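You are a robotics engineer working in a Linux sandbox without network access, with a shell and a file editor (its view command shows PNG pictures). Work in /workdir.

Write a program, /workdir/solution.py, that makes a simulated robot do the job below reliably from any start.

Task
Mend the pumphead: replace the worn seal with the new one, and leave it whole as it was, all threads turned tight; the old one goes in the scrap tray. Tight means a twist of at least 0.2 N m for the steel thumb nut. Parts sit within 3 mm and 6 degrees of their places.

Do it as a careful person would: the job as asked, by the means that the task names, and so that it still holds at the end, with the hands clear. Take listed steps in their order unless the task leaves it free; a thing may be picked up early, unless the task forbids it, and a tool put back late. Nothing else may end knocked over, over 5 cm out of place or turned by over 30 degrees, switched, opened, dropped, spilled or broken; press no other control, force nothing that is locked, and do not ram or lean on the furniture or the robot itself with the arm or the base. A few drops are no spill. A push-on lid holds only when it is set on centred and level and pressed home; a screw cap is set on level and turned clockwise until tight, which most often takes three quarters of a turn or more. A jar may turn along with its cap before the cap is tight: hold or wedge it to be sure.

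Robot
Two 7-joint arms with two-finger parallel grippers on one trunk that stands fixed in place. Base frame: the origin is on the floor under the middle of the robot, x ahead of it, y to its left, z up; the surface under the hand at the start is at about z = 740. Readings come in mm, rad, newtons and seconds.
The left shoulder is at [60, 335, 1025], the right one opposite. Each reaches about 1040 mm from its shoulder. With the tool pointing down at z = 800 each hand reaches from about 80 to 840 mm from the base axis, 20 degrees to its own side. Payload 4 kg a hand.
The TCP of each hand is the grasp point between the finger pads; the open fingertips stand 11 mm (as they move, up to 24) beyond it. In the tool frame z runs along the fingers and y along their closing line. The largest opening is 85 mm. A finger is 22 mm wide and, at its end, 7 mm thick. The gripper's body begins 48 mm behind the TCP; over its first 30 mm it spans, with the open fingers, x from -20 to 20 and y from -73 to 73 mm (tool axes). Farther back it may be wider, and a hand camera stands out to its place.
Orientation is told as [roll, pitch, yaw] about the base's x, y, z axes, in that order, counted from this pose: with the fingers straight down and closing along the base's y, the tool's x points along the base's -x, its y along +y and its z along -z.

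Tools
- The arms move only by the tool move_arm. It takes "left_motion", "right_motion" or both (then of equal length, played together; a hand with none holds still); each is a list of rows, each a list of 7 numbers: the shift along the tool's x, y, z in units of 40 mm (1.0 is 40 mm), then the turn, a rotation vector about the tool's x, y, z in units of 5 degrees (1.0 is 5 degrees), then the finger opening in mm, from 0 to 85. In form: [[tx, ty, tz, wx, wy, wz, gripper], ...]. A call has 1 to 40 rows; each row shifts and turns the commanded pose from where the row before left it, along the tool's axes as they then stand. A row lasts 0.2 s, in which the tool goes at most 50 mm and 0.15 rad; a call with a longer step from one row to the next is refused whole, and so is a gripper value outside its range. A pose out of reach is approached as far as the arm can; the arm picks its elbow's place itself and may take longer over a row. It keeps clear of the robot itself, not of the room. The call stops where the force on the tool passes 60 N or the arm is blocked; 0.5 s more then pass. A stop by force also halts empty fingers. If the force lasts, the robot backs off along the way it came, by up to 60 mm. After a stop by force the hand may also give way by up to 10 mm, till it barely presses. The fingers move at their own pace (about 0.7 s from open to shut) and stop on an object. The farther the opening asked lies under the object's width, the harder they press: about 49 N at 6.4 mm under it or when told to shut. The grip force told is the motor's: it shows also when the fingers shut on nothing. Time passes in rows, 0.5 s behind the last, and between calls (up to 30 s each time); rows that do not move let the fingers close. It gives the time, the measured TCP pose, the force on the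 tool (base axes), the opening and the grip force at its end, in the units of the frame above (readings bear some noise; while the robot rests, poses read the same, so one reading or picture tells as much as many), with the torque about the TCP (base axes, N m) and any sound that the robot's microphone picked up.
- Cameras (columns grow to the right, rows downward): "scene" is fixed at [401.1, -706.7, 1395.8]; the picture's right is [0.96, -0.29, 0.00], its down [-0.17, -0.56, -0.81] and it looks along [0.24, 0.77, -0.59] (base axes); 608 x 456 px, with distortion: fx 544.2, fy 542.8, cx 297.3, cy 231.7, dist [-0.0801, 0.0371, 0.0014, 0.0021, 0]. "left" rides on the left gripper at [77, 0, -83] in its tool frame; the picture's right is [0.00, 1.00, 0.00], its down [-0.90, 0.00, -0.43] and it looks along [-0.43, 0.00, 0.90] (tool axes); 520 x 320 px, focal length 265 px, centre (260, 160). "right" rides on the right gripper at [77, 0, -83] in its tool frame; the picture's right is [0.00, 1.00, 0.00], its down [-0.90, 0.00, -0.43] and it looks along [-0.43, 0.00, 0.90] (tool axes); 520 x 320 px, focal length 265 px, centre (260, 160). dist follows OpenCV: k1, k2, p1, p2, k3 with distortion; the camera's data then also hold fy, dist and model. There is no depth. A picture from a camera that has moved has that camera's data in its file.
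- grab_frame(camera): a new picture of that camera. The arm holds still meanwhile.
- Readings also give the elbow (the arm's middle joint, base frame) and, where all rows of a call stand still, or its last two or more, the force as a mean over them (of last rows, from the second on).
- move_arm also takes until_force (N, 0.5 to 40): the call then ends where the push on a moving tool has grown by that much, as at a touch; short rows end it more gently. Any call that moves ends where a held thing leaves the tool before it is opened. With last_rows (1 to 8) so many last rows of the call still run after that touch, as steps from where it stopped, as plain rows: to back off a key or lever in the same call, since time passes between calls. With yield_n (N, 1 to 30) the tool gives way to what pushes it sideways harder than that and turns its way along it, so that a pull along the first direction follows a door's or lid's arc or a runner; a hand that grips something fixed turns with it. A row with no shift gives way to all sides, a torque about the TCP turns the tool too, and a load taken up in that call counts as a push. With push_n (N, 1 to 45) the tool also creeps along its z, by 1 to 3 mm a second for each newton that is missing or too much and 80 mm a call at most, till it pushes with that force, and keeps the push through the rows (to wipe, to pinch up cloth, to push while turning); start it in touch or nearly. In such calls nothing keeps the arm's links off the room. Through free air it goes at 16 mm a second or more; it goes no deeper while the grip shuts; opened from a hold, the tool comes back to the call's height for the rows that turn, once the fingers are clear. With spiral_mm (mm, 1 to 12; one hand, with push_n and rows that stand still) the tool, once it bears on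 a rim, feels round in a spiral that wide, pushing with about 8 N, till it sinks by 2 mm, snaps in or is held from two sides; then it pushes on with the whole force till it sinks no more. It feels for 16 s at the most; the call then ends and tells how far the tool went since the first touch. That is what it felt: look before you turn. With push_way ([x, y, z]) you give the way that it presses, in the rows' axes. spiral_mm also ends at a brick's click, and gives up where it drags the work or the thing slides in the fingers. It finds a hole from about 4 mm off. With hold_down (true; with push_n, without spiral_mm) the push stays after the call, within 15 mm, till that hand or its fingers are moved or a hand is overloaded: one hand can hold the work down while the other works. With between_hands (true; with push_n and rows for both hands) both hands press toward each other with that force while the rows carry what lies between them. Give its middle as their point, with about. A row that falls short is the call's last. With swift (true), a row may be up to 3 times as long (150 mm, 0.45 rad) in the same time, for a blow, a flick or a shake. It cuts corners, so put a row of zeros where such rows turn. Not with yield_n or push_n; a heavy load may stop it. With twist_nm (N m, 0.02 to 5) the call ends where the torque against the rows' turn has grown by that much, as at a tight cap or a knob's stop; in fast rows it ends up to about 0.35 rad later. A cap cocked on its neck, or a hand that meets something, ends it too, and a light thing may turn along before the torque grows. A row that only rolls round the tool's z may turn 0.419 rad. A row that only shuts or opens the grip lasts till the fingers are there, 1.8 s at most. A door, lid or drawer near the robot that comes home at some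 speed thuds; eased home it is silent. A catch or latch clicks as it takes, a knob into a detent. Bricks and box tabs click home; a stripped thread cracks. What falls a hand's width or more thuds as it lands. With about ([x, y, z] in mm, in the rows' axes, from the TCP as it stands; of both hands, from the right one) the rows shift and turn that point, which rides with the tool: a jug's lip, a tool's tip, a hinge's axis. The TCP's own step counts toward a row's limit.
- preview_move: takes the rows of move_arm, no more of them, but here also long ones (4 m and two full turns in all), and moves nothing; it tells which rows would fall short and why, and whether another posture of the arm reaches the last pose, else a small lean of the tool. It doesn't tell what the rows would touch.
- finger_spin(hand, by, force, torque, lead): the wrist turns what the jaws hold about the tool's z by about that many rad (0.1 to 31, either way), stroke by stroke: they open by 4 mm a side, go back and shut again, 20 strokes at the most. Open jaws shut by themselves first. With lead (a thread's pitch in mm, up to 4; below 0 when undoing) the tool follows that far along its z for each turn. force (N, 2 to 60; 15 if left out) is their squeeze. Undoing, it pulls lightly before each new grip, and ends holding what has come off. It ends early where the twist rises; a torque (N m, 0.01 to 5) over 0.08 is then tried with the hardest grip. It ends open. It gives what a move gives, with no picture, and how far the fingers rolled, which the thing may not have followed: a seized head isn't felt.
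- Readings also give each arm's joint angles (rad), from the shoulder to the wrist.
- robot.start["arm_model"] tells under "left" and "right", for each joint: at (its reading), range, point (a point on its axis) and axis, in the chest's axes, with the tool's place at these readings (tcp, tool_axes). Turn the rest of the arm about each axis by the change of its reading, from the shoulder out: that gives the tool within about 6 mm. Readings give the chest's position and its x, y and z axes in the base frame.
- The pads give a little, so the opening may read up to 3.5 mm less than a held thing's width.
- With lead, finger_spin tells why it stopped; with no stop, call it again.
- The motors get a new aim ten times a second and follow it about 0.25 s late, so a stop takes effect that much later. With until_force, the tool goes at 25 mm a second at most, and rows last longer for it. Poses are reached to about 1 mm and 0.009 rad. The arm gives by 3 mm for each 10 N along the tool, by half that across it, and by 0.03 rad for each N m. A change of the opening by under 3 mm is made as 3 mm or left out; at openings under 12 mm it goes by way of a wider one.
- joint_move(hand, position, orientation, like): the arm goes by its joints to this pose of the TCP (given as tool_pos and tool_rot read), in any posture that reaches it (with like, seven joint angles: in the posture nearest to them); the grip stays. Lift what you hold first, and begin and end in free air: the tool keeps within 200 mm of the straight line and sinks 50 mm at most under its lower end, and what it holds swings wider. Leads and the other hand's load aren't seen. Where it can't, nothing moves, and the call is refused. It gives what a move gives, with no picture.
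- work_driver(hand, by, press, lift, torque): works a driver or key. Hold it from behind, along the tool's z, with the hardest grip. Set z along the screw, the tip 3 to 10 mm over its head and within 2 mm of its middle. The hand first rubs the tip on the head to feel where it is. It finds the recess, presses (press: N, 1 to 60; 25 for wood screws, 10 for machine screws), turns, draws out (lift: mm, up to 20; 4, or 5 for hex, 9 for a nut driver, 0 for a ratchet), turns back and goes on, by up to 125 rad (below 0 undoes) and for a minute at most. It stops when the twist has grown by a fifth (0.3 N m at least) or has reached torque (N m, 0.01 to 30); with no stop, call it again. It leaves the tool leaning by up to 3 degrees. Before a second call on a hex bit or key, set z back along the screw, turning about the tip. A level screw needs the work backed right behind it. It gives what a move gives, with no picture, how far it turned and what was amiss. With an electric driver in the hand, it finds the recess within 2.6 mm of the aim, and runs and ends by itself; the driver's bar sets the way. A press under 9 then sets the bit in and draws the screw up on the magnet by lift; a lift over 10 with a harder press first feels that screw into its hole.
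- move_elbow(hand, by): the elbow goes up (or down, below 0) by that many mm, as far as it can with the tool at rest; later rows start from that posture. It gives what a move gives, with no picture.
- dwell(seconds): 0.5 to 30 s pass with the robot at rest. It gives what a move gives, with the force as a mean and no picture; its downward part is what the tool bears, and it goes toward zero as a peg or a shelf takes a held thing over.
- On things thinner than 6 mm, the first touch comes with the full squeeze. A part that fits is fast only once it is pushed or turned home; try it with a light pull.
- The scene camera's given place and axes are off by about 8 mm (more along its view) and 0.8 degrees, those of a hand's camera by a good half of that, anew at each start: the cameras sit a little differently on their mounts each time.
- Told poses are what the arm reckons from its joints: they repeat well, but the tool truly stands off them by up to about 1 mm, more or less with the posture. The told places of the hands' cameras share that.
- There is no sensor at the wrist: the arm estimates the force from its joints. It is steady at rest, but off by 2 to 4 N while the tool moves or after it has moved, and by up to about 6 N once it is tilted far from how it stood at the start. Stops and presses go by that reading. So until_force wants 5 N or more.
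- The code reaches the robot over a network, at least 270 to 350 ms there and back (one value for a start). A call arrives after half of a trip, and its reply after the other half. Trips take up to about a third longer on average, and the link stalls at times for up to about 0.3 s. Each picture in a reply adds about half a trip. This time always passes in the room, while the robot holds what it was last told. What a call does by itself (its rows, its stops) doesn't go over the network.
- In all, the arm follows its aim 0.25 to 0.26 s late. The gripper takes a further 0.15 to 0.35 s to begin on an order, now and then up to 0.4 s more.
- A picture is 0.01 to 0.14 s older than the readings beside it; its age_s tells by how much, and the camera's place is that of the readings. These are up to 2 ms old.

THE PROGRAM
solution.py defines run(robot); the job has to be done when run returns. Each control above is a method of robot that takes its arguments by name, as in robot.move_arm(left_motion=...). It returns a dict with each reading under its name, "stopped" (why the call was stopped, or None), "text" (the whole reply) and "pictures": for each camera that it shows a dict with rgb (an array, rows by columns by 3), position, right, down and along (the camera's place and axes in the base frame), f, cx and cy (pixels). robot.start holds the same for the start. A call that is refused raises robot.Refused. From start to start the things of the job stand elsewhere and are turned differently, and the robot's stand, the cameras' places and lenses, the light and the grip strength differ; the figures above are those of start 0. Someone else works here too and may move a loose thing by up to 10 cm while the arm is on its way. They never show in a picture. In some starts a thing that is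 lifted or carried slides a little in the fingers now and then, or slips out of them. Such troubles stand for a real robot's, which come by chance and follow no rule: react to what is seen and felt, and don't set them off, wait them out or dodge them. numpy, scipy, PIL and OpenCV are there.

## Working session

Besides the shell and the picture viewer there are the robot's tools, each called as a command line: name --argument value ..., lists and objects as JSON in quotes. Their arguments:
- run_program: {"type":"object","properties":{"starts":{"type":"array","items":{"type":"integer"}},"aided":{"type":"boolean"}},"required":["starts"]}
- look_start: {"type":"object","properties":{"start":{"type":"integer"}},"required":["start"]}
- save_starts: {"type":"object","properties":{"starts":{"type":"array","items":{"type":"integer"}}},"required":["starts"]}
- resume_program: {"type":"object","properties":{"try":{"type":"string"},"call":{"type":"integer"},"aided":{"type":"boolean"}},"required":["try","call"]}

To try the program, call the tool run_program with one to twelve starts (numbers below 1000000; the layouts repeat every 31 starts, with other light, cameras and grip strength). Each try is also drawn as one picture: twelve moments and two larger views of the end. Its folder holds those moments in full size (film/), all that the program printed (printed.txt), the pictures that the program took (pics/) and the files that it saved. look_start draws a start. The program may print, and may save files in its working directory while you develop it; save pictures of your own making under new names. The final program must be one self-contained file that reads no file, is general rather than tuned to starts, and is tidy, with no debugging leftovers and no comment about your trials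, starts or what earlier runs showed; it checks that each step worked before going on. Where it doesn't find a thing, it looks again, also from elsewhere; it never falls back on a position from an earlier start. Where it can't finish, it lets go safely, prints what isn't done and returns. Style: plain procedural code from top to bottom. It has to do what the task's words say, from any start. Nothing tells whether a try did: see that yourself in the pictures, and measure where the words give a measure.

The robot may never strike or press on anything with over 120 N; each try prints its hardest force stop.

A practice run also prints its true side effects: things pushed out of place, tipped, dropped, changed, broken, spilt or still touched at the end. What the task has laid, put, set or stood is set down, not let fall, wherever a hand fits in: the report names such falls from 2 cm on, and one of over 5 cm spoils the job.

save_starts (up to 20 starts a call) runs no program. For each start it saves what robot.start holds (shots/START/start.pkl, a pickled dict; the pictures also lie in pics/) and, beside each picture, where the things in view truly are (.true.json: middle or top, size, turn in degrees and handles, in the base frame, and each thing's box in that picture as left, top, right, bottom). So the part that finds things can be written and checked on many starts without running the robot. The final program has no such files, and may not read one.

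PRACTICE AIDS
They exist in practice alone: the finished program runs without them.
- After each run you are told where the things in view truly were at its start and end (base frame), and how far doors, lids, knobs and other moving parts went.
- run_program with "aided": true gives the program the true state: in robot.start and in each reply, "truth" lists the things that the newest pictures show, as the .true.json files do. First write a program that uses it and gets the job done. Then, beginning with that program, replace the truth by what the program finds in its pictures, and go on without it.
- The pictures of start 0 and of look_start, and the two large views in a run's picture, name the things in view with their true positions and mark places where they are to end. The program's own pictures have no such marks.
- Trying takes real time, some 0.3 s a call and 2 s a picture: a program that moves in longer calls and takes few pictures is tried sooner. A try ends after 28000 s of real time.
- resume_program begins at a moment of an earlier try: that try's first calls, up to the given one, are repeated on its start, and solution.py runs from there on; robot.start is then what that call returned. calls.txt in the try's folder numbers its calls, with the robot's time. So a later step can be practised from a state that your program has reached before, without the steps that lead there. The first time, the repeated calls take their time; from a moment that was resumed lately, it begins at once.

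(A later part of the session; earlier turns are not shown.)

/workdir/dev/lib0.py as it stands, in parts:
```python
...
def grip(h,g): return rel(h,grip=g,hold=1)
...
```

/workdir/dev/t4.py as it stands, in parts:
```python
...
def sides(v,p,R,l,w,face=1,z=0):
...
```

Create /workdir/dev/main.py:
```python
"""Replaces the worn seal of the pumphead with the new one.

The hand cameras survey the bench and are calibrated on the pump. The thumb nuts, the clamp bar and
the head block are laid aside, the worn seal goes into the scrap tray and the new one onto the
piston, and the parts go back in reverse order. Each part is found anew before it is taken,
measured in the fingers before it is put down, and looked at afterwards.

Lengths are in mm and angles in degrees. The place of a thing is (centre, axes). A pose of the tool
is (x, y, z, yaw, tilt), where the tilt is a turn about the closing line of the fingers.
"""
from types import SimpleNamespace

import cv2
import numpy as np
from scipy.optimize import least_squares
from scipy.spatial.transform import Rotation

UP = np.array([0.0, 0.0, 1.0])
LEVEL = np.eye(3)

SIDE = {"left": 1, "right": -1}
SHOULDER = {hand: np.array([60.0, 330.0 * side, 1025.0]) for hand, side in SIDE.items()}
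REST = {hand: np.array([380.0, 430.0 * side, 1050.0, 60.0 * side, 0.0]) for hand, side in SIDE.items()}
WRIST = 309.5                       # from the tool point back to the wrist
REACH = 733.0                       # from the shoulder to the wrist
WINDING = np.array([12.0, 322.0])   # the range of the last joint, as a yaw from the arm's direction
EYE = np.array([77.0, 0.0, -83.0])  # the hand camera in the tool's frame, and where it looks
GAZE = np.array([-0.43, 0.0, 0.9])

CELL = 2.0                          # the map of the bench
CORNER = np.array([250.0, -600.0])
CELLS = np.stack(np.mgrid[:376, :601], -1) * CELL + CORNER

PITCH = 1.0                         # of the studs' thread
THREAD = 6.5                        # from where a nut starts to where it is tight
TWIST = 0.25                        # N m that a tight nut has to resist

now = SimpleNamespace()             # all that the program knows about the robot and the bench


class Mishap(Exception):
    """A step went wrong and can be tried again."""


class Unfinished(Exception):
    """The job cannot be carried on."""


# ---------------------------------------------------------------- shapes

def circle(radius, z, face, x=0.0, wall=False):
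    """Edge points of a level circle, each with its tangent and the normals of its two faces."""
    angle = np.linspace(0, 2 * np.pi, max(12, int(radius * 3)), endpoint=False)
    out = np.stack([np.cos(angle), np.sin(angle), 0 * angle], 1)
    flat = np.tile(UP * face, (len(angle), 1))
    return np.stack([out * radius + [x, 0, z], np.cross(UP, out), flat, out if wall else flat], 1)


def outline(length, width, z, face, corner=3.0, step=4.0):
    """Edge points of a level rectangle, without its rounded corners."""
    points = []
    for out in np.array([[1, 0, 0], [-1, 0, 0], [0, 1, 0], [0, -1, 0]], float):
        along = np.cross(UP, out)
        away, half = (length / 2, width / 2) if out[0] else (width / 2, length / 2)
        for s in np.linspace(corner - half, half - corner, int(2 * half / step)):
            points.append([out * away + along * s + UP * z, along, UP * face, out])
    return np.array(points)


def block(low, high, step=6.0):
    """Points on the surface of a box."""
    ticks = [np.linspace(a, b, int(np.ceil((b - a) / step)) + 1) for a, b in zip(low, high)]
    points = np.stack(np.meshgrid(*ticks), -1).reshape(-1, 3)
    return points[(np.isclose(points, low) | np.isclose(points, high)).any(1)]


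def drilled_block(length, width, height):
    """Edges of a block with two holes for the studs."""
    return np.vstack([edge for face in (1, -1) for edge in (
        outline(length, width, face * height / 2, face),
        circle(3.3, face * height / 2, face, 25), circle(3.3, face * height / 2, face, -25))])


def part(size, edges, colour, seat=None, bite=2.8, round=False, mark=(0, 0, 0), body=None):
    """A loose thing, described from its centre.

    It is spotted by the colour at its mark. Its seat is counted from the pump's foot, and the
    fingertips reach past its centre by the bite.
    """
    size = np.array(size, float)
    return SimpleNamespace(size=size, edges=np.vstack(edges), colour=colour, seat=seat, bite=bite,
                           round=round, mark=np.array(mark, float),
                           body=block(-size / 2, size / 2) if body is None else np.vstack(body)[:, 0])


NUT_TOP = np.vstack([circle(3.3, 7.5, 1), circle(12.3, 7.5, 1, wall=True)])
NUT = [NUT_TOP, circle(12.9, -1.5, -1, wall=True), circle(7, -7.5, -1), circle(3.2, -7.5, -1)]
SEAL = [circle(3.3, 4.5, 1), circle(5.2, 4.5, 1), circle(7.0, 4.5, 1), circle(8.7, 4.5, 1, wall=True),
        circle(8.7, -4.5, -1, wall=True), circle(3.3, -4.5, -1)]
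PARTS = {
    "inlet nut": part((26, 26, 15), NUT, None, (25, 0, 102.5), 4.0, True, body=NUT),
    "outlet nut": part((26, 26, 15), NUT, None, (-25, 0, 102.5), 4.0, True, body=NUT),
    "clamp bar": part((70, 22, 9), [drilled_block(70, 22, 9)], "blue", (0, 0, 90.5)),
    "head block": part((100, 34, 30), [drilled_block(70, 34, 30), circle(9.2, -15, -1)], "blue", (0, 0, 71),
                       6.0, mark=(46, 0, 0)),
    "worn seal": part((18, 18, 9), SEAL, "brown", (0, 0, 68.5), round=True, body=SEAL),
    "new seal": part((18, 18, 9), SEAL, "yellow", (0, 0, 68.5), round=True, body=SEAL),
    "scrap tray": part((120, 90, 22), [outline(119.5, 89.5, 11, 1, 10), outline(115, 85.5, 11, 1, 10)], "red"),
}
NUTS = ("inlet nut", "outlet nut")

# The fixed body of the pump as (x, length, width, height): plate, drive, wash housing, backup ring,
# piston and studs. Its x axis points to the blue inlet.
PUMP_BODY = [(0, 150, 90, 8), (0, 84, 54, 42), (0, 70, 34, 56), (0, 18, 18, 64), (0, 6, 6, 77),
             (25, 6, 6, 108), (-25, 6, 6, 108)]
SCREW = circle(4.3, 0, 1)
LANDMARKS = ([(SCREW, np.array([x, y, 8.5])) for x in (-63, 63) for y in (-33, 33)]
             + [(NUT_TOP, np.array(PARTS[name].seat)) for name in NUTS])


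def shifted(edges, by):
    return edges + np.array([by, [0, 0, 0], [0, 0, 0], [0, 0, 0]], float)


PUMP_EDGES = np.vstack([outline(150, 90, 8, 1, step=6), outline(84, 54, 42, 1, step=6)]
                       + [shifted(edges, at) for edges, at in LANDMARKS])


def finger_length(opening):
    """How far the fingertips stand beyond the tool point."""
    return np.sqrt(57 ** 2 - (opening / 2 - 5.5) ** 2) - 32.7


def finger_shape(opening, side):
    tip, y = finger_length(opening), opening / 2
    return np.vstack([block((-11, y, tip - 38), (11, y + 7, tip), 5.5),
                      block((-11, y + 2, tip - 38), (11, y + 14, tip - 18), 7),
                      block((-18, y + 2, -60), (18, y + 30, tip - 42), 8)]) * [1, side, 1]


def hand_shape(opening):
    """Points on the fingers, the gripper's body, the flange and the camera, in the tool's frame."""
    return np.vstack([finger_shape(opening, 1), finger_shape(opening, -1),
                      block((-20, -73, -78), (20, 73, -48), 9), block((-48, -48, -220), (48, 48, -78), 12),
                      block((50, -25, -125), (105, 25, -68), 9)])


def turn(axis, angle):
    return Rotation.from_euler(axis, angle, degrees=True).as_matrix()


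def heading(vector):
    return np.degrees(np.arctan2(vector[..., 1], vector[..., 0]))


def wrapped(angle):
    return (angle + 180) % 360 - 180


def disc(radius):
    size = 2 * int(radius / CELL) + 1
    return cv2.getStructuringElement(cv2.MORPH_ELLIPSE, (size, size))


# ---------------------------------------------------------------- the map of the bench

def cell_of(points):
    index = np.rint((points[..., :2] - CORNER) / CELL).astype(int)
    return index[..., 0].clip(0, CELLS.shape[0] - 1), index[..., 1].clip(0, CELLS.shape[1] - 1)


def footprint(points):
    """The cells under the convex hull of the points."""
    corners = np.rint((points[:, 1::-1] - CORNER[::-1]) / CELL * 16).astype(np.int32)
    mask = np.zeros(CELLS.shape[:2], np.uint8)
    return cv2.fillConvexPoly(mask, cv2.convexHull(corners), 1, shift=4) > 0


def rectangle(place, length, width, x=0.0):
    corners = np.array([[x + a * length / 2, b * width / 2, 0] for a in (-1, 1) for b in (-1, 1)])
    return footprint(place[0] + corners @ place[1].T)


def relief(without=None):
    """The height of all that is known to stand on the bench, but for one part and the held one."""
    height = now.ground + np.float32(now.table)
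    pump = now.pump[now.hand]
    for x, length, width, top in PUMP_BODY:
        height[rectangle(pump, length, width, x)] = now.table + top
    for name, (centre, axes) in now.place.items():
        if name == without or (now.hold and name == now.hold.name):
            continue
        points = centre + PARTS[name].body @ axes.T
        under = footprint(points)
        if name == "scrap tray":
            floor = rectangle((centre, axes), 108, 78)
            height[floor] = np.maximum(height[floor], points[:, 2].min() + 4)
            under &= ~floor
        height[under] = np.maximum(height[under], points[:, 2].max())
    return height


def headroom(poses, shape, height, margin):
    """How far a shape on the tool stays above the relief at each pose, with a margin to the sides."""
    poses = np.atleast_2d(poses)
    points = shape @ tool_axes(poses).transpose(0, 2, 1) + poses[:, None, :3]
    return (points[..., 2] - cv2.dilate(height, disc(margin))[cell_of(points)]).min(1)


def in_sight(eye, point, height):
    line = np.linspace(point, eye, 120)[2:]
    return (line[:, 2] >= height[cell_of(line)]).all()


def map_bench(views):
    """Sorts the bench into bare table, the parts board and tall things such as the leaflet."""
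    points = np.dstack([CELLS, np.full(CELLS.shape[:2], now.table)])
    seen, bare, board = (np.zeros(CELLS.shape[:2], np.uint8) for _ in range(3))
    for view in views:
        pixels = project(view, points).astype(np.float32)
        for total, mask in ((seen, view.clear), (bare, view.colour["table"]), (board, view.colour["board"])):
            total |= cv2.remap(np.uint8(mask), pixels, None, cv2.INTER_NEAREST)
    bare = cv2.morphologyEx(bare, cv2.MORPH_OPEN, disc(6)) > 0
    known = rectangle(now.pump[now.hand], 156, 96)
    now.ground = np.zeros(CELLS.shape[:2], np.float32)

    board = cv2.morphologyEx(np.uint8((board > 0) & ~bare & ~known), cv2.MORPH_OPEN, disc(6))
    count, labels, stats, _ = cv2.connectedComponentsWithStats(board)
    for label in range(1, count):
        if stats[label, cv2.CC_STAT_AREA] * CELL ** 2 > 10000:
            now.ground[footprint(CELLS[labels == label])] = 8
    known |= now.ground > 0
    if "scrap tray" in now.place:
        known |= rectangle(now.place["scrap tray"], 150, 120)

    tall = cv2.morphologyEx(np.uint8((seen > 0) & ~bare & ~known), cv2.MORPH_OPEN, disc(24)) > 0
    rise = np.zeros(CELLS.shape[1])
    for row, cells in zip(now.ground, tall):  # taken to lean steeply away from the robot
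        rise = np.minimum(rise + 1.9 * CELL, 270) * cells
        row[cells] = rise[cells]
    now.tall = cv2.dilate(np.uint8(tall), disc(4)) > 0
    now.bare = cv2.morphologyEx(np.uint8(bare), cv2.MORPH_CLOSE, disc(16)) > 0


# ---------------------------------------------------------------- moving

def tool_axes(pose):
    pose = np.asarray(pose, float)
    return turn("ZY", np.stack([pose[..., 3], 180 - pose[..., 4]], -1))


def measured(hand):
    axes = Rotation.from_euler("xyz", now.reading[hand + "_tool_rot"]).as_matrix() @ turn("y", 180)
    return np.array(now.reading[hand + "_tool_pos"], float), axes


def opening_of(hand):
    return now.reading[hand + "_opening"]


def pose_of(hand):
    """The commanded pose. The last joint tells how far round the yaw has gone."""
    position, axes = now.aim[hand]
    winding = 180 - np.degrees(now.reading[hand + "_joint angles"][6])
    rough = heading(position - SHOULDER[hand]) + SIDE[hand] * winding
    yaw = rough + wrapped(heading(axes[:, 1]) - 90 - rough)
    pointing = turn("z", -yaw) @ axes[:, 2]
    return np.array([*position, yaw, np.degrees(np.arctan2(pointing[0], -pointing[2]))])


def yaw_range(hand, point):
    return np.sort(heading(point[:3] - SHOULDER[hand]) + SIDE[hand] * WINDING)


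def hand_for(point):
    return min(SIDE, key=lambda hand: np.linalg.norm(point - SHOULDER[hand]))


def wrist_of(hand, poses):
    return poses[:, :3] - WRIST * tool_axes(poses)[:, :, 2] - SHOULDER[hand]


def in_reach(hand, poses):
    wrist = wrist_of(hand, poses)
    winding = SIDE[hand] * (poses[:, 3] - heading(wrist))
    return ((np.linalg.norm(wrist, axis=1) <= REACH) & (np.linalg.norm(wrist[:, :2], axis=1) >= 260)
            & (winding >= WINDING[0] - 1) & (winding <= WINDING[1] + 1))


def pulled_into_reach(hand, poses):
    wrist = wrist_of(hand, poses)
    most = np.sqrt(REACH ** 2 - wrist[:, 2] ** 2)
    share = np.maximum(0, 1 - most / np.linalg.norm(wrist[:, :2], axis=1))
    return poses - np.pad(wrist[:, :2] * share[:, None], ((0, 0), (0, 3)))


def raised(poses, by):
    return poses + np.multiply.outer(by, [0, 0, 1, 0, 0])


def play(hand, steps, **options):
    """Runs steps (shift in mm and turn in degrees, along the tool's axes). Tells if they were stopped."""
    rows = [[*map(float, np.divide(step, [40, 40, 40, 5, 5, 5])), float(now.grip[hand])] for step in steps]
    now.reading = now.robot.move_arm(**{hand + "_motion": rows}, **options)
    stopped = now.reading["stopped"]
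    position, axes = now.aim[hand]
    for step in steps:
        position = position + axes @ step[:3]
        axes = axes @ Rotation.from_rotvec(step[3:], degrees=True).as_matrix()
    fell_short = stopped or "out of reach" in now.reading["text"]
    now.aim[hand] = measured(hand) if fell_short else (position, axes)
    if now.hold and ("left the tool" in (stopped or "") or opening_of(hand) < PARTS[now.hold.name].size[1] / 2):
        below = position * [1, 1, 0] + UP * (now.table + PARTS[now.hold.name].size[2] / 2)
        now.place[now.hold.name] = below, LEVEL
        now.hold = None
        raise Mishap("it slipped out of the fingers")
    if stopped and not options:
        raise Mishap("the arm was stopped: " + stopped)
    return bool(stopped)


def follow(hand, poses, **options):
    """Goes through the poses, one a row."""
    for first in range(0, len(poses), 40):
        position, axes = now.aim[hand]
        steps = []
        for pose in poses[first:first + 40]:
            twist = Rotation.from_matrix(axes.T @ tool_axes(pose)).as_rotvec(degrees=True)
            steps.append(np.r_[axes.T @ (pose[:3] - position), twist])
            position, axes = pose[:3], tool_axes(pose)
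        if play(hand, steps, **options):
            return True
    return False


def between(start, goal, step):
    rows = max(1, np.linalg.norm((goal - start)[:3]) / step, np.linalg.norm((goal - start)[3:]) / 7)
    return np.linspace(start, goal, int(np.ceil(rows)) + 1)[1:]


def glide(hand, goal, step=30.0):
    """Goes straight through free air, and lets the aim follow where the tool really lands."""
    follow(hand, pulled_into_reach(hand, between(pose_of(hand), goal, step)))
    position, axes = now.aim[hand]
    real_position, real_axes = measured(hand)
    error = Rotation.from_matrix(real_axes @ axes.T).as_rotvec()
    now.aim[hand] = (position + 0.3 * (real_position - position),
                     Rotation.from_rotvec(0.3 * error).as_matrix() @ axes)


def lower(hand, goal, past=0.0, force=7.0):
    """Goes down to a pose, or past it, until it touches. Tells how far above the pose it ended."""
    follow(hand, between(pose_of(hand), raised(goal, -past), 2.5), until_force=force)
    return measured(hand)[0][2] - goal[2]


def set_fingers(hand, opening):
    now.grip[hand] = opening
    play(hand, np.zeros((2, 6)))


def roll(hand, yaw, rise=0.0, **options):
    """Turns the tool about its own axis to a yaw. Tells if it was stopped."""
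    angle = pose_of(hand)[3] - yaw
    rows = max(1, int(np.ceil(abs(angle) / 23)))
    return play(hand, np.tile([0, 0, -rise / rows, 0, 0, angle / rows], (rows, 1)), **options)


def held_shape(hold):
    return hold.offset + PARTS[hold.name].body @ held_axes(hold).T


def held_axes(hold):
    return turn("YZ", [hold.lean + 180, hold.facing])


def safe_height(hand, poses):
    """The height at which hand and load clear everything at these poses."""
    shape = hand_shape(min(85.0, max(opening_of(hand), now.grip[hand])))
    if now.hold:
        shape = np.vstack([shape, held_shape(now.hold)])
    height = np.maximum(relief(), now.table + 20) if now.pump else np.float32(now.ground + now.table + 150)
    return (np.atleast_2d(poses)[:, 2] + 9 - headroom(poses, shape, height, 14)).max()


def travel(hand, goal, opening=None):
    """Goes up, across and down to the goal, or to the lowest safe height above it."""
    if now.hand != hand:
        travel(now.hand, REST[now.hand])
        now.hand = hand
    start = pose_of(hand)
    goal = raised(goal, max(0, safe_height(hand, goal) - goal[2]))
    way = pulled_into_reach(hand, np.vstack([start, between(start, goal, 8)]))
    over = safe_height(hand, way)
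    if over > start[2] + 1:
        glide(hand, raised(start, over - start[2]), 8 if now.hold else 16)
    if opening is not None:
        now.grip[hand] = opening
    glide(hand, raised(goal, max(0, over - goal[2])), 20 if now.hold else 35)
    if over > goal[2] + 1:
        glide(hand, goal, 20)


# ---------------------------------------------------------------- seeing

def shades(rgb):
    """Red against green, blue against green and brightness, all as logarithms."""
    log = np.log(cv2.GaussianBlur(rgb.astype(np.float32), (0, 0), 1.0) + 10)
    return np.dstack([log[..., 0] - log[..., 1], log[..., 2] - log[..., 1], log[..., 1]])


def table_shade(rgb):
    """The shade of the green table, which fills most of a picture taken from high up."""
    pixels = shades(rgb)[:185].reshape(-1, 3)
    pixels = pixels[pixels[:, 2] > np.log(70)]
    greenness = -pixels[:, 0] - pixels[:, 1]
    return np.median(pixels[greenness > np.percentile(greenness, 40)], 0)


def mount_camera(view, mount):
    """Corrects the told place of the camera by a shift and a turn along its own axes."""
    view.eye = view.told_eye + view.told_axes @ mount[:3]
    view.axes = view.told_axes @ Rotation.from_rotvec(mount[3:], degrees=True).as_matrix()


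def project(view, points):
    local = (points - view.eye) @ view.axes
    return view.focal * local[..., :2] / np.maximum(local[..., 2:], 1.0) + view.middle


def develop(hand, picture):
    """Makes a view of a picture: its camera, what the fingers leave clear, its colours and its edges."""
    view = SimpleNamespace(
        hand=hand, focal=picture["f"], middle=np.array([picture["cx"], picture["cy"]]) - 0.5,
        told_eye=np.array(picture["position"], float),
        told_axes=np.array([picture["right"], picture["down"], picture["along"]], float).T)
    mount_camera(view, now.mount[hand])
    rgb = picture["rgb"]

    clear = np.ones(rgb.shape[:2], np.uint8)
    position, axes = measured(hand)
    for side in (1, -1):
        corners = project(view, position + finger_shape(min(85.0, opening_of(hand)), side) @ axes.T)
        cv2.fillConvexPoly(clear, cv2.convexHull(np.rint(corners).astype(np.int32)), 0)
    view.clear = cv2.erode(clear, np.ones((3, 3) if now.mount[hand].any() else (25, 25))) > 0

    red, blue, light = np.moveaxis(shades(rgb) - now.shade[hand], -1, 0)
    view.colour = {name: mask & view.clear for name, mask in {
        "table": (np.hypot(red, blue) < 0.06) & (light > -0.7),
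        "board": (abs(red - 0.03) < 0.06) & (blue - red > 0.04) & (blue < 0.25) & (light < -0.25),
        "yellow": (blue < -0.25) & (red > 0.05) & (red < -blue),
        "brown": (red > 0.17) & (red < 0.45) & (blue < -0.03) & (blue > -red) & (light < -0.5),
        "blue": (blue > 0.32) & (red < -0.1),
        "red": (red > 0.6) & (blue > -0.2)}.items()}

    large = cv2.resize(rgb, None, fx=2, fy=2, interpolation=cv2.INTER_CUBIC).astype(np.float32)
    log = np.log(cv2.GaussianBlur(large, (0, 0), 1.2) + 25)
    dx, dy = cv2.Sobel(log, cv2.CV_32F, 1, 0) / 4, cv2.Sobel(log, cv2.CV_32F, 0, 1) / 4
    weight = np.kron(view.clear, np.ones((2, 2))).astype(np.float32)
    view.edges = np.dstack([(dx * dx).sum(2), (dx * dy).sum(2), (dy * dy).sum(2), weight]) * weight[..., None]
    return view


def look(hand):
    return develop(hand, now.robot.grab_frame(camera=hand)["pictures"][hand])


def match(views, edges, centres, axes):
    """Rates places of a model by the edges that the views show along it.

    The gain is for comparing places; the quality, from 0 to 1, tells how well the best one fits.
    """
    support = inside = facing = 0
    for view in views:
        local = np.float32(edges.transpose(1, 0, 2))[:, None] @ np.float32(axes.transpose(0, 2, 1) @ view.axes)
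        point = local[0] + np.float32((centres - view.eye) @ view.axes)[:, None]
        depth = np.maximum(point[..., 2:], 1)
        ray = point / depth
        shows = np.minimum(np.einsum("mni,mni->mn", local[2], ray), np.einsum("mni,mni->mn", local[3], ray)) < -0.1
        x, y = np.moveaxis(local[1, ..., :2] - ray[..., :2] * local[1, ..., 2:], -1, 0)
        pixel = np.float32((ray[..., :2] * view.focal + view.middle) * 2 + 0.5)
        xx, xy, yy, clear = np.moveaxis(cv2.remap(view.edges, pixel, None, cv2.INTER_LINEAR), -1, 0)
        along = (xx * x * x + 2 * xy * x * y + yy * y * y) / (x * x + y * y + 1e-9)
        edge = np.maximum(np.sqrt(np.maximum(xx + yy - along, 0)) - np.sqrt(np.maximum(along, 0)), 0)
        support = support + (edge / (edge + 0.15) * shows).sum(1)
        inside = inside + (clear * shows).sum(1)
        facing = facing + shows.sum(1)
    return (support - 0.2 * inside) / len(edges) / len(views), support / np.maximum(facing, 1)


def fit(views, edges, place, spread, tries, frame=LEVEL):
    """Finds the place of a model that matches best, within a spread of three shifts and three turns."""
    spread = np.array(spread, float)
    size = np.linalg.norm(edges[:, 0], axis=1).max()
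    step = np.minimum(spread, np.repeat([1.5, np.degrees(2 / size)], 3))
    centres, axes = np.array(place[0], float)[None], place[1][None]
    for parents, children, width in [(1, tries, spread)] + [
            (max(2, min(tries // 100, 40) >> k), 16, step * 0.7 ** k) for k in range(9)]:
        centres, axes = (np.repeat(a[:parents], children, 0) for a in (centres, axes))
        noise = now.random.uniform(-1, 1, (len(centres), 6)) * width
        noise[::children] = 0
        centres = centres + noise[:, :3] @ frame.T
        axes = Rotation.from_rotvec(noise[:, 3:] @ frame.T, degrees=True).as_matrix() @ axes
        gain, quality = np.hstack([match(views, edges, centres[i:i + 1000], axes[i:i + 1000])
                                   for i in range(0, len(centres), 1000)])
        best = np.arange(len(gain))
        if width is not spread:
            best = best[::children] + gain.reshape(-1, children).argmax(1)
        best = best[np.argsort(-gain[best])]
        centres, axes, gain, quality = centres[best], axes[best], gain[best], quality[best]
    return SimpleNamespace(place=(centres[0], axes[0]), gain=gain[0], quality=quality[0])


def spots(view, colour):
    """Pixels at the middles of a colour's patches or, for bare steel, of compact things with edges."""
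    if colour:
        patches = cv2.morphologyEx(np.uint8(view.colour[colour]), cv2.MORPH_CLOSE, np.ones((9, 9)))
        _, _, stats, middles = cv2.connectedComponentsWithStats(patches)
        order = np.argsort(-stats[1:, cv2.CC_STAT_AREA])
        return middles[1:][order][stats[1:, cv2.CC_STAT_AREA][order] >= 15]
    tensor = cv2.resize(view.edges[..., :3], None, fx=0.5, fy=0.5, interpolation=cv2.INTER_AREA)
    tensor = tensor / (tensor[..., :1] + tensor[..., 2:] + 0.02)
    sigma = 9 * view.focal / (view.eye[2] - now.table)
    xx, xy, yy = np.moveaxis(cv2.GaussianBlur(tensor, (0, 0), sigma), -1, 0)
    compact = (xx + yy) / 2 - np.hypot((xx - yy) / 2, xy)
    rows, columns = np.nonzero((compact == cv2.dilate(compact, np.ones((15, 15)))) & (compact > 0.03))
    return np.stack([columns, rows], 1)[np.argsort(-compact[rows, columns])]


def cast(view, pixels, height, rise):
    """Follows the pixels' rays until they are only the rise above the relief."""
    rays = np.c_[(pixels - view.middle) / view.focal, np.ones(len(pixels))] @ view.axes.T
    levels = np.linspace(view.eye[2] - rise, now.table - 0.1, 300)
    points = view.eye + rays[:, None] * ((levels + rise - view.eye[2]) / rays[:, 2:])[..., None]
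    return points[np.arange(len(pixels)), (height[cell_of(points)] >= levels).argmax(1)]


def candidates(name, view):
    """Points on the bench where the view shows what might be the mark of a part."""
    thing = PARTS[name]
    points = cast(view, spots(view, thing.colour), relief(name), thing.size[2] / 2)
    return [point for point in points
            if 280 < point[0] < 900 and abs(point[1]) < 540 and not now.tall[cell_of(point)]]


def has_colour(name, views, place):
    """Tells whether the views show the part's colour where its mark would be."""
    thing = PARTS[name]
    around = place[0] + place[1] @ thing.mark + block([-4] * 3, [4] * 3, 2)
    shares = {}
    for colour in ("yellow", "brown", "blue", "red"):
        shares[colour] = max(cv2.remap(np.uint8(view.colour[colour]), np.float32(project(view, around))[None],
                                       None, cv2.INTER_NEAREST).mean() for view in views)
    return shares[thing.colour] > 0.1 if thing.colour else max(shares.values()) < 0.3


def is_other_part(name, centre):
    return any(other not in (name, "scrap tray") and np.linalg.norm(centre - place[0]) < 8
               for other, place in now.place.items())


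def identify(name, views, points, thorough):
    """Fits a part at each point in the ways it can lie. Gives the fits, the best first."""
    thing = PARTS[name]
    edges = shifted(thing.edges, -thing.mark)
    slack = 15 if name == "scrap tray" else 8
    ways = [(LEVEL, (slack, slack, 3, 0, 0, 0 if thing.round else 180), 500 if thing.round else 8000)]
    if name != "scrap tray":
        ways += [(turn("x", 90), (slack, slack, 6, 0, 0, 180), 6000),
                 (turn("x", 180), ways[0][1], ways[0][2])]
        if thorough:
            ways.append((LEVEL, (5, 5, 5, 180, 180, 180), 30000))
    fits = []
    for point in points:
        for axes, spread, tries in ways:
            found = fit(views, edges, (point, axes), spread, tries)
            if thorough:
                found = fit(views, edges, found.place, (1.5, 1.5, 2.5, 5, 5, 5), 600)
            found.place = found.place[0] - found.place[1] @ thing.mark, found.place[1]
            if has_colour(name, views, found.place) and not is_other_part(name, found.place[0]):
                fits.append(found)
    return sorted(fits, key=lambda found: -found.gain)


def look_at(name, point, other_than=None):
    """Takes a close picture of a point with the nearer hand, from a side that has a clear sight of it."""
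    hand = hand_for(point)
    yaws = np.arange(*yaw_range(hand, point), 10)
    poses = np.array([[*point + UP * (65 + PARTS[name].size[0] / 2), yaw, 0] for yaw in yaws])
    poses = pulled_into_reach(hand, poses)
    poses = raised(poses, np.maximum(0, 12 - headroom(poses, hand_shape(60), relief(), 14)))
    poses = pulled_into_reach(hand, poses)
    axes = tool_axes(poses)
    eyes = poses[:, :3] + axes @ EYE
    distance = np.linalg.norm(point - eyes, axis=1)
    off_axis = np.arccos(((point - eyes) * (axes @ GAZE)).sum(1) / distance)
    height = relief(name)
    top = point + UP * PARTS[name].size[2] / 2
    hidden = [np.mean([not in_sight(eye, top + side, height) for side in block((-7, -7, 0), (7, 7, 0), 14)])
              for eye in eyes]
    cost = distance / 50 + 3 * off_axis + abs(yaws - pose_of(hand)[3]) / 200 + 6 * np.array(hidden)
    if other_than:
        cost += 5 * (np.linalg.norm(eyes - other_than.eye, axis=1) < 85)
    travel(hand, poses[cost.argmin()], 60)
    return look(hand)


def inspect(name, point, view):
    """Looks for a part near a point, with a second picture from another side. Tells if it is there."""
    near = [spot for spot in candidates(name, view) if np.linalg.norm((spot - point)[:2]) < 70]
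    fits = identify(name, [view], near[:8], False)
    if not fits:
        return False
    views = [view, look_at(name, fits[0].place[0], view)]
    mark = fits[0].place[0] + fits[0].place[1] @ PARTS[name].mark
    near = [spot for spot in candidates(name, views[1]) if np.linalg.norm(spot - mark) < 20]
    fits = identify(name, views, [mark] + near[:1], True)
    if not fits or fits[0].quality < 0.4:
        return False
    centre, axes = fits[0].place
    if name == "clamp bar" and axes[2, 2] < 0:
        axes = axes @ turn("x", 180)
    if axes[2, 2] > np.cos(np.radians(8 if PARTS[name].round else 3)):
        axes = turn("z", heading(axes[:, 0]))
    now.place[name] = centre, axes
    return True


def find(name):
    """Finds a part: where it is thought to be, else near there, else anywhere on the bench."""
    centre, axes = now.place[name]
    view = look_at(name, centre)
    found = fit([view], PARTS[name].edges, (centre, axes), (4, 4, 0, 0, 0, 0 if PARTS[name].round else 5), 1000)
    if found.quality > 0.5 and has_colour(name, [view], found.place):
        now.place[name] = found.place
        return
    if inspect(name, centre, view):
        return
    stations = [np.array([x, y, now.table + 180]) for x in (380, 540, 700) for y in (-390, -130, 130, 390)]
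    stations.sort(key=lambda station: np.linalg.norm(station - centre))
    for station in [centre * [1, 1, 0] + UP * (now.table + 180)] + stations:
        hand = hand_for(station)
        for winding in (15, 195):
            yaw = heading(station - SHOULDER[hand]) + SIDE[hand] * winding
            travel(hand, np.r_[station, yaw, 0], 85)
            view = look(hand)
            tried = []
            for found in identify(name, [view], candidates(name, view)[:12], False):
                point = found.place[0]
                if found.quality > 0.3 and len(tried) < 2 and all(np.linalg.norm(point - t) > 30 for t in tried):
                    tried.append(point)
                    if inspect(name, point, look_at(name, point)):
                        return
    raise Unfinished(f"the {name} was not found")


# ---------------------------------------------------------------- getting to know the bench

def seat_of(name, hand):
    centre, axes = now.pump[hand]
    return centre + axes @ PARTS[name].seat, axes


def find_pump(views):
    """The pump is the blue patch round which its edges fit best; the leaflet only shows pictures of it."""
    flat = np.full(CELLS.shape[:2], now.table)
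    fits = [fit([view], PUMP_EDGES, (point - UP * 92, LEVEL), (14, 14, 6, 0, 0, 90), 15000)
            for view in views for point in cast(view, spots(view, "blue")[:3], flat, 92)]
    best = max(fits, key=lambda found: found.quality, default=None)
    return best.place if best and best.quality > 0.4 else None


def survey():
    """Looks the bench over from high up with both hands, until the pump is found."""
    views = [develop(hand, now.robot.start["pictures"][hand]) for hand in SIDE]
    travel("right", REST["right"])
    for y, twist in ((150, 15), (20, 60), (300, 100)):
        fresh = []
        for hand in SIDE:
            for x in (670, 470):
                station = np.array([x, y * SIDE[hand], now.table + 235])
                travel(hand, np.r_[station, heading(station - SHOULDER[hand]) + SIDE[hand] * twist, 0])
                fresh.append(look(hand))
        views += fresh
        place = find_pump(fresh)
        if place:
            now.pump = {hand: (place[0] * [1, 1, 0] + UP * now.table, place[1]) for hand in SIDE}
            now.place = {name: seat_of(name, now.hand) for name in ("head block", "clamp bar") + NUTS}
            return views
    raise Unfinished("the pump was not found")


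def circle_pump(hand, windings):
    """Takes pictures of the pump from all round."""
    centre = now.pump[hand][0]
    views = []
    for winding in windings:
        yaw = heading(centre - SHOULDER[hand]) + SIDE[hand] * winding
        travel(hand, np.r_[centre + UP * 160, yaw, 0], 70)
        views.append(look(hand))
    return views


def feel_height():
    """Touches the top of a nut, which tells the height of the table."""
    hand = hand_for(now.pump[now.hand][0])
    nut = min((now.place[name][0] for name in NUTS), key=lambda at: np.linalg.norm(at - SHOULDER[hand]))
    pose = np.r_[nut + UP * (7.5 + finger_length(0)), pose_of(hand)[3], 0]
    travel(hand, raised(pose, 15), 0)
    set_fingers(hand, 0)
    error = lower(hand, pose, past=15)
    if abs(error) > 12:
        raise Unfinished("the pump is not where it was seen")
    glide(hand, raised(pose, 25))
    now.table += error
    now.pump = {hand: (centre + UP * error, axes) for hand, (centre, axes) in now.pump.items()}


def calibrate(hand, views):
    """Solves for the camera's mount and the pump's place from its screws and nuts. Tells if that worked."""
    height = relief()
    sightings = []
    for view in views:
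        centre, axes = fit([view], PUMP_EDGES, now.pump[hand], (14, 14, 10, 0, 0, 3), 8000).place
        for edges, at in LANDMARKS:
            if edges is SCREW and not in_sight(view.eye, now.pump[hand][0] + now.pump[hand][1] @ at, height):
                continue
            found = fit([view], edges, (centre + axes @ at, LEVEL), (2, 2, 0, 0, 0, 0), 200)
            if found.quality > 0.45:
                at, seen = at + UP * edges[0, 0, 2], found.place[0] + UP * edges[0, 0, 2]
                sightings.append((view, at, project(view, seen)))
    if len(sightings) < 12:
        return False

    def pump_of(x):
        return now.pump[hand][0] + [x[6], x[7], 0], turn("z", x[8]) @ now.pump[hand][1]

    def misses(x):
        centre, axes = pump_of(x)
        for view in views:
            mount_camera(view, x[:6])
        errors = [project(view, centre + axes @ at) - pixel for view, at, pixel in sightings]
        return np.r_[np.ravel(errors), x[:6] * [0.03, 0.03, 0.03, 0.3, 0.3, 0.3]]

    rough = least_squares(misses, np.zeros(9), loss="soft_l1").x
    best = least_squares(misses, rough, loss="cauchy", f_scale=0.4).x
    if np.median(abs(misses(best))) > 0.5:
        return False
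    now.mount[hand], now.pump[hand] = best[:6], pump_of(best)
    return True


def face_inlet(views):
    """Turns the pump's x axis toward its blue inlet, away from the red outlet."""
    for _ in range(2):
        centre, axes = seat_of("head block", now.hand)
        port = centre + axes @ PARTS["head block"].mark + block([-3] * 3, [3] * 3, 2)
        blue, red = (sum(cv2.remap(np.uint8(view.colour[colour]), np.float32(project(view, port))[None],
                                   None, cv2.INTER_NEAREST).sum() for view in views) for colour in ("blue", "red"))
        if blue > red:
            return
        now.pump = {hand: (centre, axes @ turn("z", 180)) for hand, (centre, axes) in now.pump.items()}
    raise Unfinished("the ports of the head block were not seen")


def learn_bench():
    """Finds the pump, calibrates both cameras, maps the bench and finds the tray and the new seal."""
    views = survey()
    near = hand_for(now.pump[now.hand][0])
    hands = sorted(SIDE, key=lambda hand: hand == near)
    close = {hand: circle_pump(hand, (30, 120, 210, 300)) for hand in hands}
    feel_height()
    for hand in hands:
        if not calibrate(hand, close[hand]):
            close[hand] += circle_pump(hand, (255, 165, 75))
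            if not calibrate(hand, close[hand]):
                raise Unfinished(f"the {hand} camera could not be calibrated")
    views += close["left"] + close["right"]
    for view in views:
        mount_camera(view, now.mount[view.hand])
    face_inlet(close[near])
    now.place = {name: seat_of(name, near) for name in ("worn seal", "head block", "clamp bar") + NUTS}

    for name in ("scrap tray", "new seal"):
        map_bench(views)
        fits = [found for view in views for found in identify(name, [view], candidates(name, view)[:2], False)]
        best = max(fits, key=lambda found: found.gain, default=None)
        now.place[name] = (best.place[0] if best else np.array([500, 0, now.table + 5]),
                           best.place[1] if best and name == "scrap tray" else LEVEL)
    map_bench(views)
    find("scrap tray")
    find("new seal")


# ---------------------------------------------------------------- taking and putting

def approach_opening(name):
    return PARTS[name].size[1] + (14 if PARTS[name].round else 18)


def all_poses(hand, points, yaws, tilts):
    """Every combination, with the yaws brought into the wrist's range."""
    poses = np.array([[*point, yaw, tilt] for point in points for yaw in yaws for tilt in tilts], float)
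    lowest = heading(poses[:, :3] - SHOULDER[hand]) + (-10 if hand == "left" else -350)
    poses[:, 3] = lowest + (poses[:, 3] - lowest) % 360
    return poses


def awkwardness(hand, poses, shape, height):
    """The cost of passing close to things, of tilting and turning, and of working out of reach."""
    narrow = sum(np.clip(-headroom(poses, shape, height, margin), 0, 3) for margin in (5, 9, 16)) / 6
    reachable = in_reach(hand, poses) & in_reach(hand, raised(poses, 25))
    return narrow + abs(poses[:, 4]) / 10 + abs(poses[:, 3] - pose_of(hand)[3]) / 500 + 1000 * ~reachable


def plan_grasp(name, hand):
    """The best way for a hand to take a part: its cost, the pose and how the part will be held."""
    thing = PARTS[name]
    centre, axes = now.place[name]
    if is_seated(name):
        centre, axes = seat_of(name, hand)
    if not thing.round:
        yaws = heading(axes[:, 0]) + np.array([0, 180])
    elif abs(axes[2, 2]) < 0.99:
        yaws = heading(axes[:, 2]) + np.array([0, 180])
    else:
        yaws = heading(now.pump[hand][1][:, 0]) + np.arange(0, 360, 10)
    poses = np.tile(all_poses(hand, [centre], yaws, (0, 10, 20, 30, -10, -20, -30, -45)), (3, 1))
    tool = tool_axes(poses)
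    tip = finger_length(thing.size[1])
    aside = np.repeat([0, 5, -5], len(poses) // 3)
    poses[:, :3] -= tool[:, :, 2] * (tip - thing.bite) + tool[:, :, 0] * aside[:, None]

    shape = np.vstack([hand_shape(approach_opening(name)), finger_shape(thing.size[1], 1),
                       finger_shape(thing.size[1], -1)])
    height = relief(name)
    rise = np.maximum(0, 1.5 - headroom(poses, shape, height, 2))
    poses = raised(poses, rise)
    offset = np.einsum("nij,ni->nj", tool, centre - poses[:, :3])
    lean = np.degrees(np.arctan2(-tool[:, :, 0] @ axes[:, 2], -tool[:, :, 2] @ axes[:, 2]))
    cost = (awkwardness(hand, poses, shape, height) + rise + abs(offset[:, 0]) / 4 + abs(lean) / 20
            + abs(lean - lean.clip(-45, 30)) / 5 + 1000 * ((offset[:, 2] > tip) | (abs(offset[:, 0]) > 7)))
    for failed in now.failed:
        cost += 2 * (np.linalg.norm(centre - failed[0]) < 8) * np.cos(np.radians(poses[:, 3] - failed[1])) ** 8
    if not thing.round and abs(axes[2, 1]) > 0.6:
        cost += 1000
    best = cost.argmin()
    facing = 0 if thing.round or tool[best, :, 0] @ axes[:, 0] * np.cos(np.radians(lean[best])) < 0 else 180
    return cost[best], poses[best], SimpleNamespace(name=name, offset=offset[best], lean=lean[best], facing=facing)


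def free_spots(name, hand, near):
    """Open places on the bare table, close to a point, where the part can be taken up again."""
    free = now.bare & (relief(name) < now.table + 1)
    room = cv2.distanceTransform(np.uint8(free), cv2.DIST_L2, 5) * CELL
    usable = (room > PARTS[name].size[0] / 2 + 34) & (CELLS[..., 0] > 370)
    goal = now.place["scrap tray"][0] if name == "worn seal" else seat_of(name, hand)[0]
    for user in (hand, hand_for(goal)):
        distance = np.linalg.norm(CELLS - SHOULDER[user][:2], axis=-1)
        usable &= (distance > 330) & (distance < 660)
    points = CELLS[::5, ::5][usable[::5, ::5]]
    points = points[np.argsort(np.linalg.norm(points - near[:2], axis=1))[:60:6]]
    return np.c_[points, np.full(len(points), now.table)]


def plan_release(hand, hold, goal, near):
    """The pose at which a held part rests at its goal, or None if the hand cannot bring it there."""
    thing = PARTS[hold.name]
    yaws = heading(now.pump[hand][1][:, 0]) + np.arange(0, 360, 15)
    if goal == "seat":
        points, tilts = [seat_of(hold.name, hand)[0] + UP * THREAD * (hold.name in NUTS)], [hold.lean]
        if not thing.round:
            yaws = yaws[0] - hold.facing + np.array([0, 180] if hold.name == "clamp bar" else [0])
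        if abs(hold.lean) > 15:
            return None
    elif goal == "tray":
        centre, axes = now.place["scrap tray"]
        points = [centre + axes @ (x, y, -7) for x, y in ((0, 0), (20, 0), (-20, 0), (0, 12), (0, -12))]
        tilts = (0, 8, 16, 24, -8, -16, -24)
    else:
        points, tilts = free_spots(hold.name, hand, near), [np.clip(hold.lean, -45, 30)]
        if not len(points):
            return None
    poses = all_poses(hand, points, yaws, tilts)
    tool = tool_axes(poses)
    cost = np.linalg.norm(poses[:, :2] - points[0][:2], axis=1) / 30
    poses[:, :3] -= tool @ hold.offset
    if goal != "seat":
        poses[:, 2] -= (tool[:, 2] @ (held_shape(hold) - hold.offset).T).min(1)

    shape = hand_shape(approach_opening(hold.name))
    height = relief(hold.name)
    rise = np.maximum(0, -headroom(poses, shape, height, 2))
    poses = raised(poses, rise)
    cost += awkwardness(hand, poses, shape, height) + rise + 1000 * (rise > (3 if goal == "seat" else 8))
    return poses[cost.argmin()] if cost.min() < 1000 else None


def grasp(hand, name):
    """Shuts the fingers and checks by their width that they have the part."""
    set_fingers(hand, 0)
    if not -4.5 < opening_of(hand) - PARTS[name].size[1] < 2.5:
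        set_fingers(hand, approach_opening(name))
        raise Mishap("the fingers did not close on it")


def take(name, goal):
    plans = {hand: plan_grasp(name, hand) for hand in SIDE}
    costs = {hand: cost + 0.3 * (hand != now.hand) + 2 * (plan_release(hand, hold, goal, pose) is None)
             for hand, (cost, pose, hold) in plans.items()}
    hand = min(costs, key=costs.get)
    if costs[hand] >= 1000:
        raise Unfinished(f"the {name} lies where the fingers cannot take it")
    _, pose, hold = plans[hand]
    travel(hand, pose, approach_opening(name))
    set_fingers(hand, approach_opening(name))
    now.failed.append((now.place[name][0], pose[3]))
    if lower(hand, pose) > 3:
        raise Mishap("the fingers landed on something")
    grasp(hand, name)
    now.failed.pop()
    now.hold = hold


def measure_hold(hand):
    """Finds how the part sits between the fingers now."""
    hold, edges = now.hold, PARTS[now.hold.name].edges
    view = look(hand)
    position, axes = measured(hand)
    place = position + axes @ (hold.offset * [1, 0, 1]), axes @ held_axes(hold)
    steady = fit([view], edges, place, (2.5, 0, 0, 0, 0, 0), 100, axes)
    slid = fit([view], edges, place, (9, 0, 7, 0, 25, 0), 6000, axes)
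    found = slid if slid.quality > steady.quality + 0.05 else steady
    if found.quality > 0.35:
        hold.offset = axes.T @ (found.place[0] - position)
        x, _, z = axes.T @ found.place[1][:, 2]
        hold.lean = np.degrees(np.arctan2(-x, -z))


def push_home(hand, pose):
    """Lowers the held part onto the studs or the piston, feeling for the hole if it catches."""
    if lower(hand, pose, past=6) > 3.5:
        play(hand, np.zeros((2, 6)), push_n=10, spiral_mm=4)
        pose = np.r_[measured(hand)[0][:2], pose[2:]]
        play(hand, np.tile([0, 0, -4, 0, 0, 0], (4, 1)))
        now.aim[hand] = measured(hand)
        if lower(hand, pose, past=6) > 3.5:
            raise Mishap("it did not go down onto its seat")
    if now.hold.name not in NUTS:
        lower(hand, pose, past=9, force=18 if now.hold.name == "new seal" else 8)


def put(goal):
    """Puts the held part on its seat, in the tray or aside. Tells if this hand could do that."""
    hand, name = now.hand, now.hold.name
    for checked in (False, True):
        pose = plan_release(hand, now.hold, goal, pose_of(hand))
        if pose is None:
            return False
        travel(hand, pose)
        if not checked:
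            measure_hold(hand)
    if goal == "seat":
        push_home(hand, pose)
    elif lower(hand, pose, past=10) > 8:
        now.bare[rectangle((pose[:3], LEVEL), 50, 50)] = False
        raise Mishap("something is in the way under it")

    hold, now.hold = now.hold, None
    position, axes = measured(hand)
    centre = position + axes @ hold.offset
    centre[2] = {"aside": now.table, "tray": now.table + 4}.get(goal, 0) + PARTS[name].size[2] / 2
    now.place[name] = seat_of(name, hand) if goal == "seat" else (centre, turn("z", pose[3] + hold.facing))
    set_fingers(hand, approach_opening(name))
    if goal == "seat" and name in NUTS:
        screw_on(hand, name)
    return True


# ---------------------------------------------------------------- the thumb nuts

def grip_nut(hand, name, risen, yaw):
    """Opens the fingers, swings round to a yaw and grips a nut that stands some way up its stud."""
    pose = np.r_[seat_of(name, hand)[0] + UP * (risen + 20.5), yaw, 0]
    set_fingers(hand, approach_opening(name))
    glide(hand, np.r_[pose[:3], pose_of(hand)[3], 0])
    roll(hand, yaw)
    glide(hand, pose)
    grasp(hand, name)


def unscrew(name):
    """Turns a nut off its stud stroke by stroke, until it follows a light pull."""
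    hand = hand_for(now.place[name][0])
    centre = seat_of(name, hand)[0]
    first, last = yaw_range(hand, centre)
    pose = np.r_[centre + UP * 21, first, 0]
    travel(hand, pose, approach_opening(name))
    if lower(hand, pose) > 3:
        raise Mishap("the fingers landed on something")
    now.tight.discard(name)
    risen, stroke = 0.0, PITCH * (last - first) / 360
    for _ in range(16):
        grip_nut(hand, name, risen, first)
        roll(hand, last, stroke)
        risen = min(risen + stroke, THREAD)
        if risen > THREAD - 2:
            before, pose = measured(hand)[0][2], pose_of(hand)
            follow(hand, between(pose, raised(pose, 4.5), 1.5))
            if measured(hand)[0][2] - before > 2.5:
                now.hold = SimpleNamespace(name=name, offset=UP * 20.5, lean=0.0, facing=0)
                return
            follow(hand, [pose])
    set_fingers(hand, approach_opening(name))
    raise Unfinished(f"the {name} does not come off")


def screw_on(hand, name):
    """Turns a nut down stroke by stroke, until it resists the twist right after two fresh grips."""
    last, first = yaw_range(hand, seat_of(name, hand)[0])
    risen, firm = THREAD, 0
    for _ in range(20):
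        grip_nut(hand, name, risen, first)
        if risen > THREAD - 1.5:
            follow(hand, [raised(pose_of(hand), -2)])
        stopped = roll(hand, last, -PITCH * (first - last) / 360, twist_nm=TWIST)
        yaw = pose_of(hand)[3]
        if stopped:
            roll(hand, max(last, yaw - 40))
        risen = max(0.0, risen - PITCH * (first - yaw) / 360)
        firm = firm + 1 if stopped and first - yaw < 70 else 0
        if firm == 2:
            now.tight.add(name)
            break
    set_fingers(hand, approach_opening(name))


# ---------------------------------------------------------------- the job

def is_seated(name):
    centre, axes = now.place[name]
    seat, pump = seat_of(name, hand_for(centre))
    return (np.linalg.norm(centre - seat) < 3 and axes[2, 2] > 0.99
            and (name != "head block" or axes[:, 0] @ pump[:, 0] > 0))


def has_arrived(name, goal):
    centre = now.place[name][0]
    if goal == "seat":
        return is_seated(name) and (name not in NUTS or name in now.tight)
    if goal == "tray":
        middle, axes = now.place["scrap tray"]
        return (abs(axes.T @ (centre - middle)) < (52, 37, 8)).all()
    return centre[2] < now.table + 40


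def is_on_stud(name):
    centre = now.place[name][0]
    return name in NUTS and (abs(centre - seat_of(name, hand_for(centre))[0]) < (4, 4, THREAD + 3)).all()


def bring(name, goal):
    """Takes a part to its goal ("aside", "tray" or "seat"), again if need be, until it is seen there."""
    for _ in range(10):
        try:
            if now.hold:
                put("aside")
            if goal == "tray":
                find("scrap tray")
            find(name)
            if has_arrived(name, goal):
                return
            if is_on_stud(name):
                unscrew(name)
            else:
                take(name, goal)
            if not put(goal) and not put("aside"):
                raise Unfinished(f"there is no room for the {name}")
        except Mishap as mishap:
            print(f"The {name}: {mishap}.")
    raise Unfinished(f"the {name} could not be brought to its place")


def withdraw():
    """Sets down what is still held and takes the hand away."""
    for _ in range(3):
        try:
            if now.hold and not put("aside"):
                lower(now.hand, pose_of(now.hand), past=now.aim[now.hand][0][2] - now.table)
                now.hold = None
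                set_fingers(now.hand, 50)
            travel(now.hand, REST[now.hand], 85)
            return
        except (Mishap, now.robot.Refused) as mishap:
            print(f"While withdrawing: {mishap}.")


def begin(robot):
    now.robot, now.reading = robot, robot.start
    now.random = np.random.default_rng(0)
    now.hand, now.hold = "right", None
    now.aim = {hand: measured(hand) for hand in SIDE}
    now.grip = {hand: 85 for hand in SIDE}
    now.mount = {hand: np.zeros(6) for hand in SIDE}
    now.shade = {hand: table_shade(robot.start["pictures"][hand]["rgb"]) for hand in SIDE}
    now.table, now.ground = 740.0, np.zeros(CELLS.shape[:2], np.float32)
    now.pump, now.place, now.failed, now.tight = {}, {}, [], set()


def run(robot):
    steps = [("inlet nut", "aside"), ("outlet nut", "aside"), ("clamp bar", "aside"), ("head block", "aside"),
             ("worn seal", "tray"), ("new seal", "seat"), ("head block", "seat"), ("clamp bar", "seat"),
             ("outlet nut", "seat"), ("inlet nut", "seat")]
    begin(robot)
    try:
        learn_bench()
        while steps:
            bring(*steps[0])
            steps.pop(0)
        print("The seal is replaced, the nuts are tight and the worn seal lies in the scrap tray.")
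    except (Unfinished, Mishap, robot.Refused) as trouble:
        print(f"Stopped: {trouble}. Not done: " + ", ".join(f"{name} ({goal})" for name, goal in steps) + ".")
    withdraw()
```

```text
New file created successfully at /workdir/dev/main.py
```

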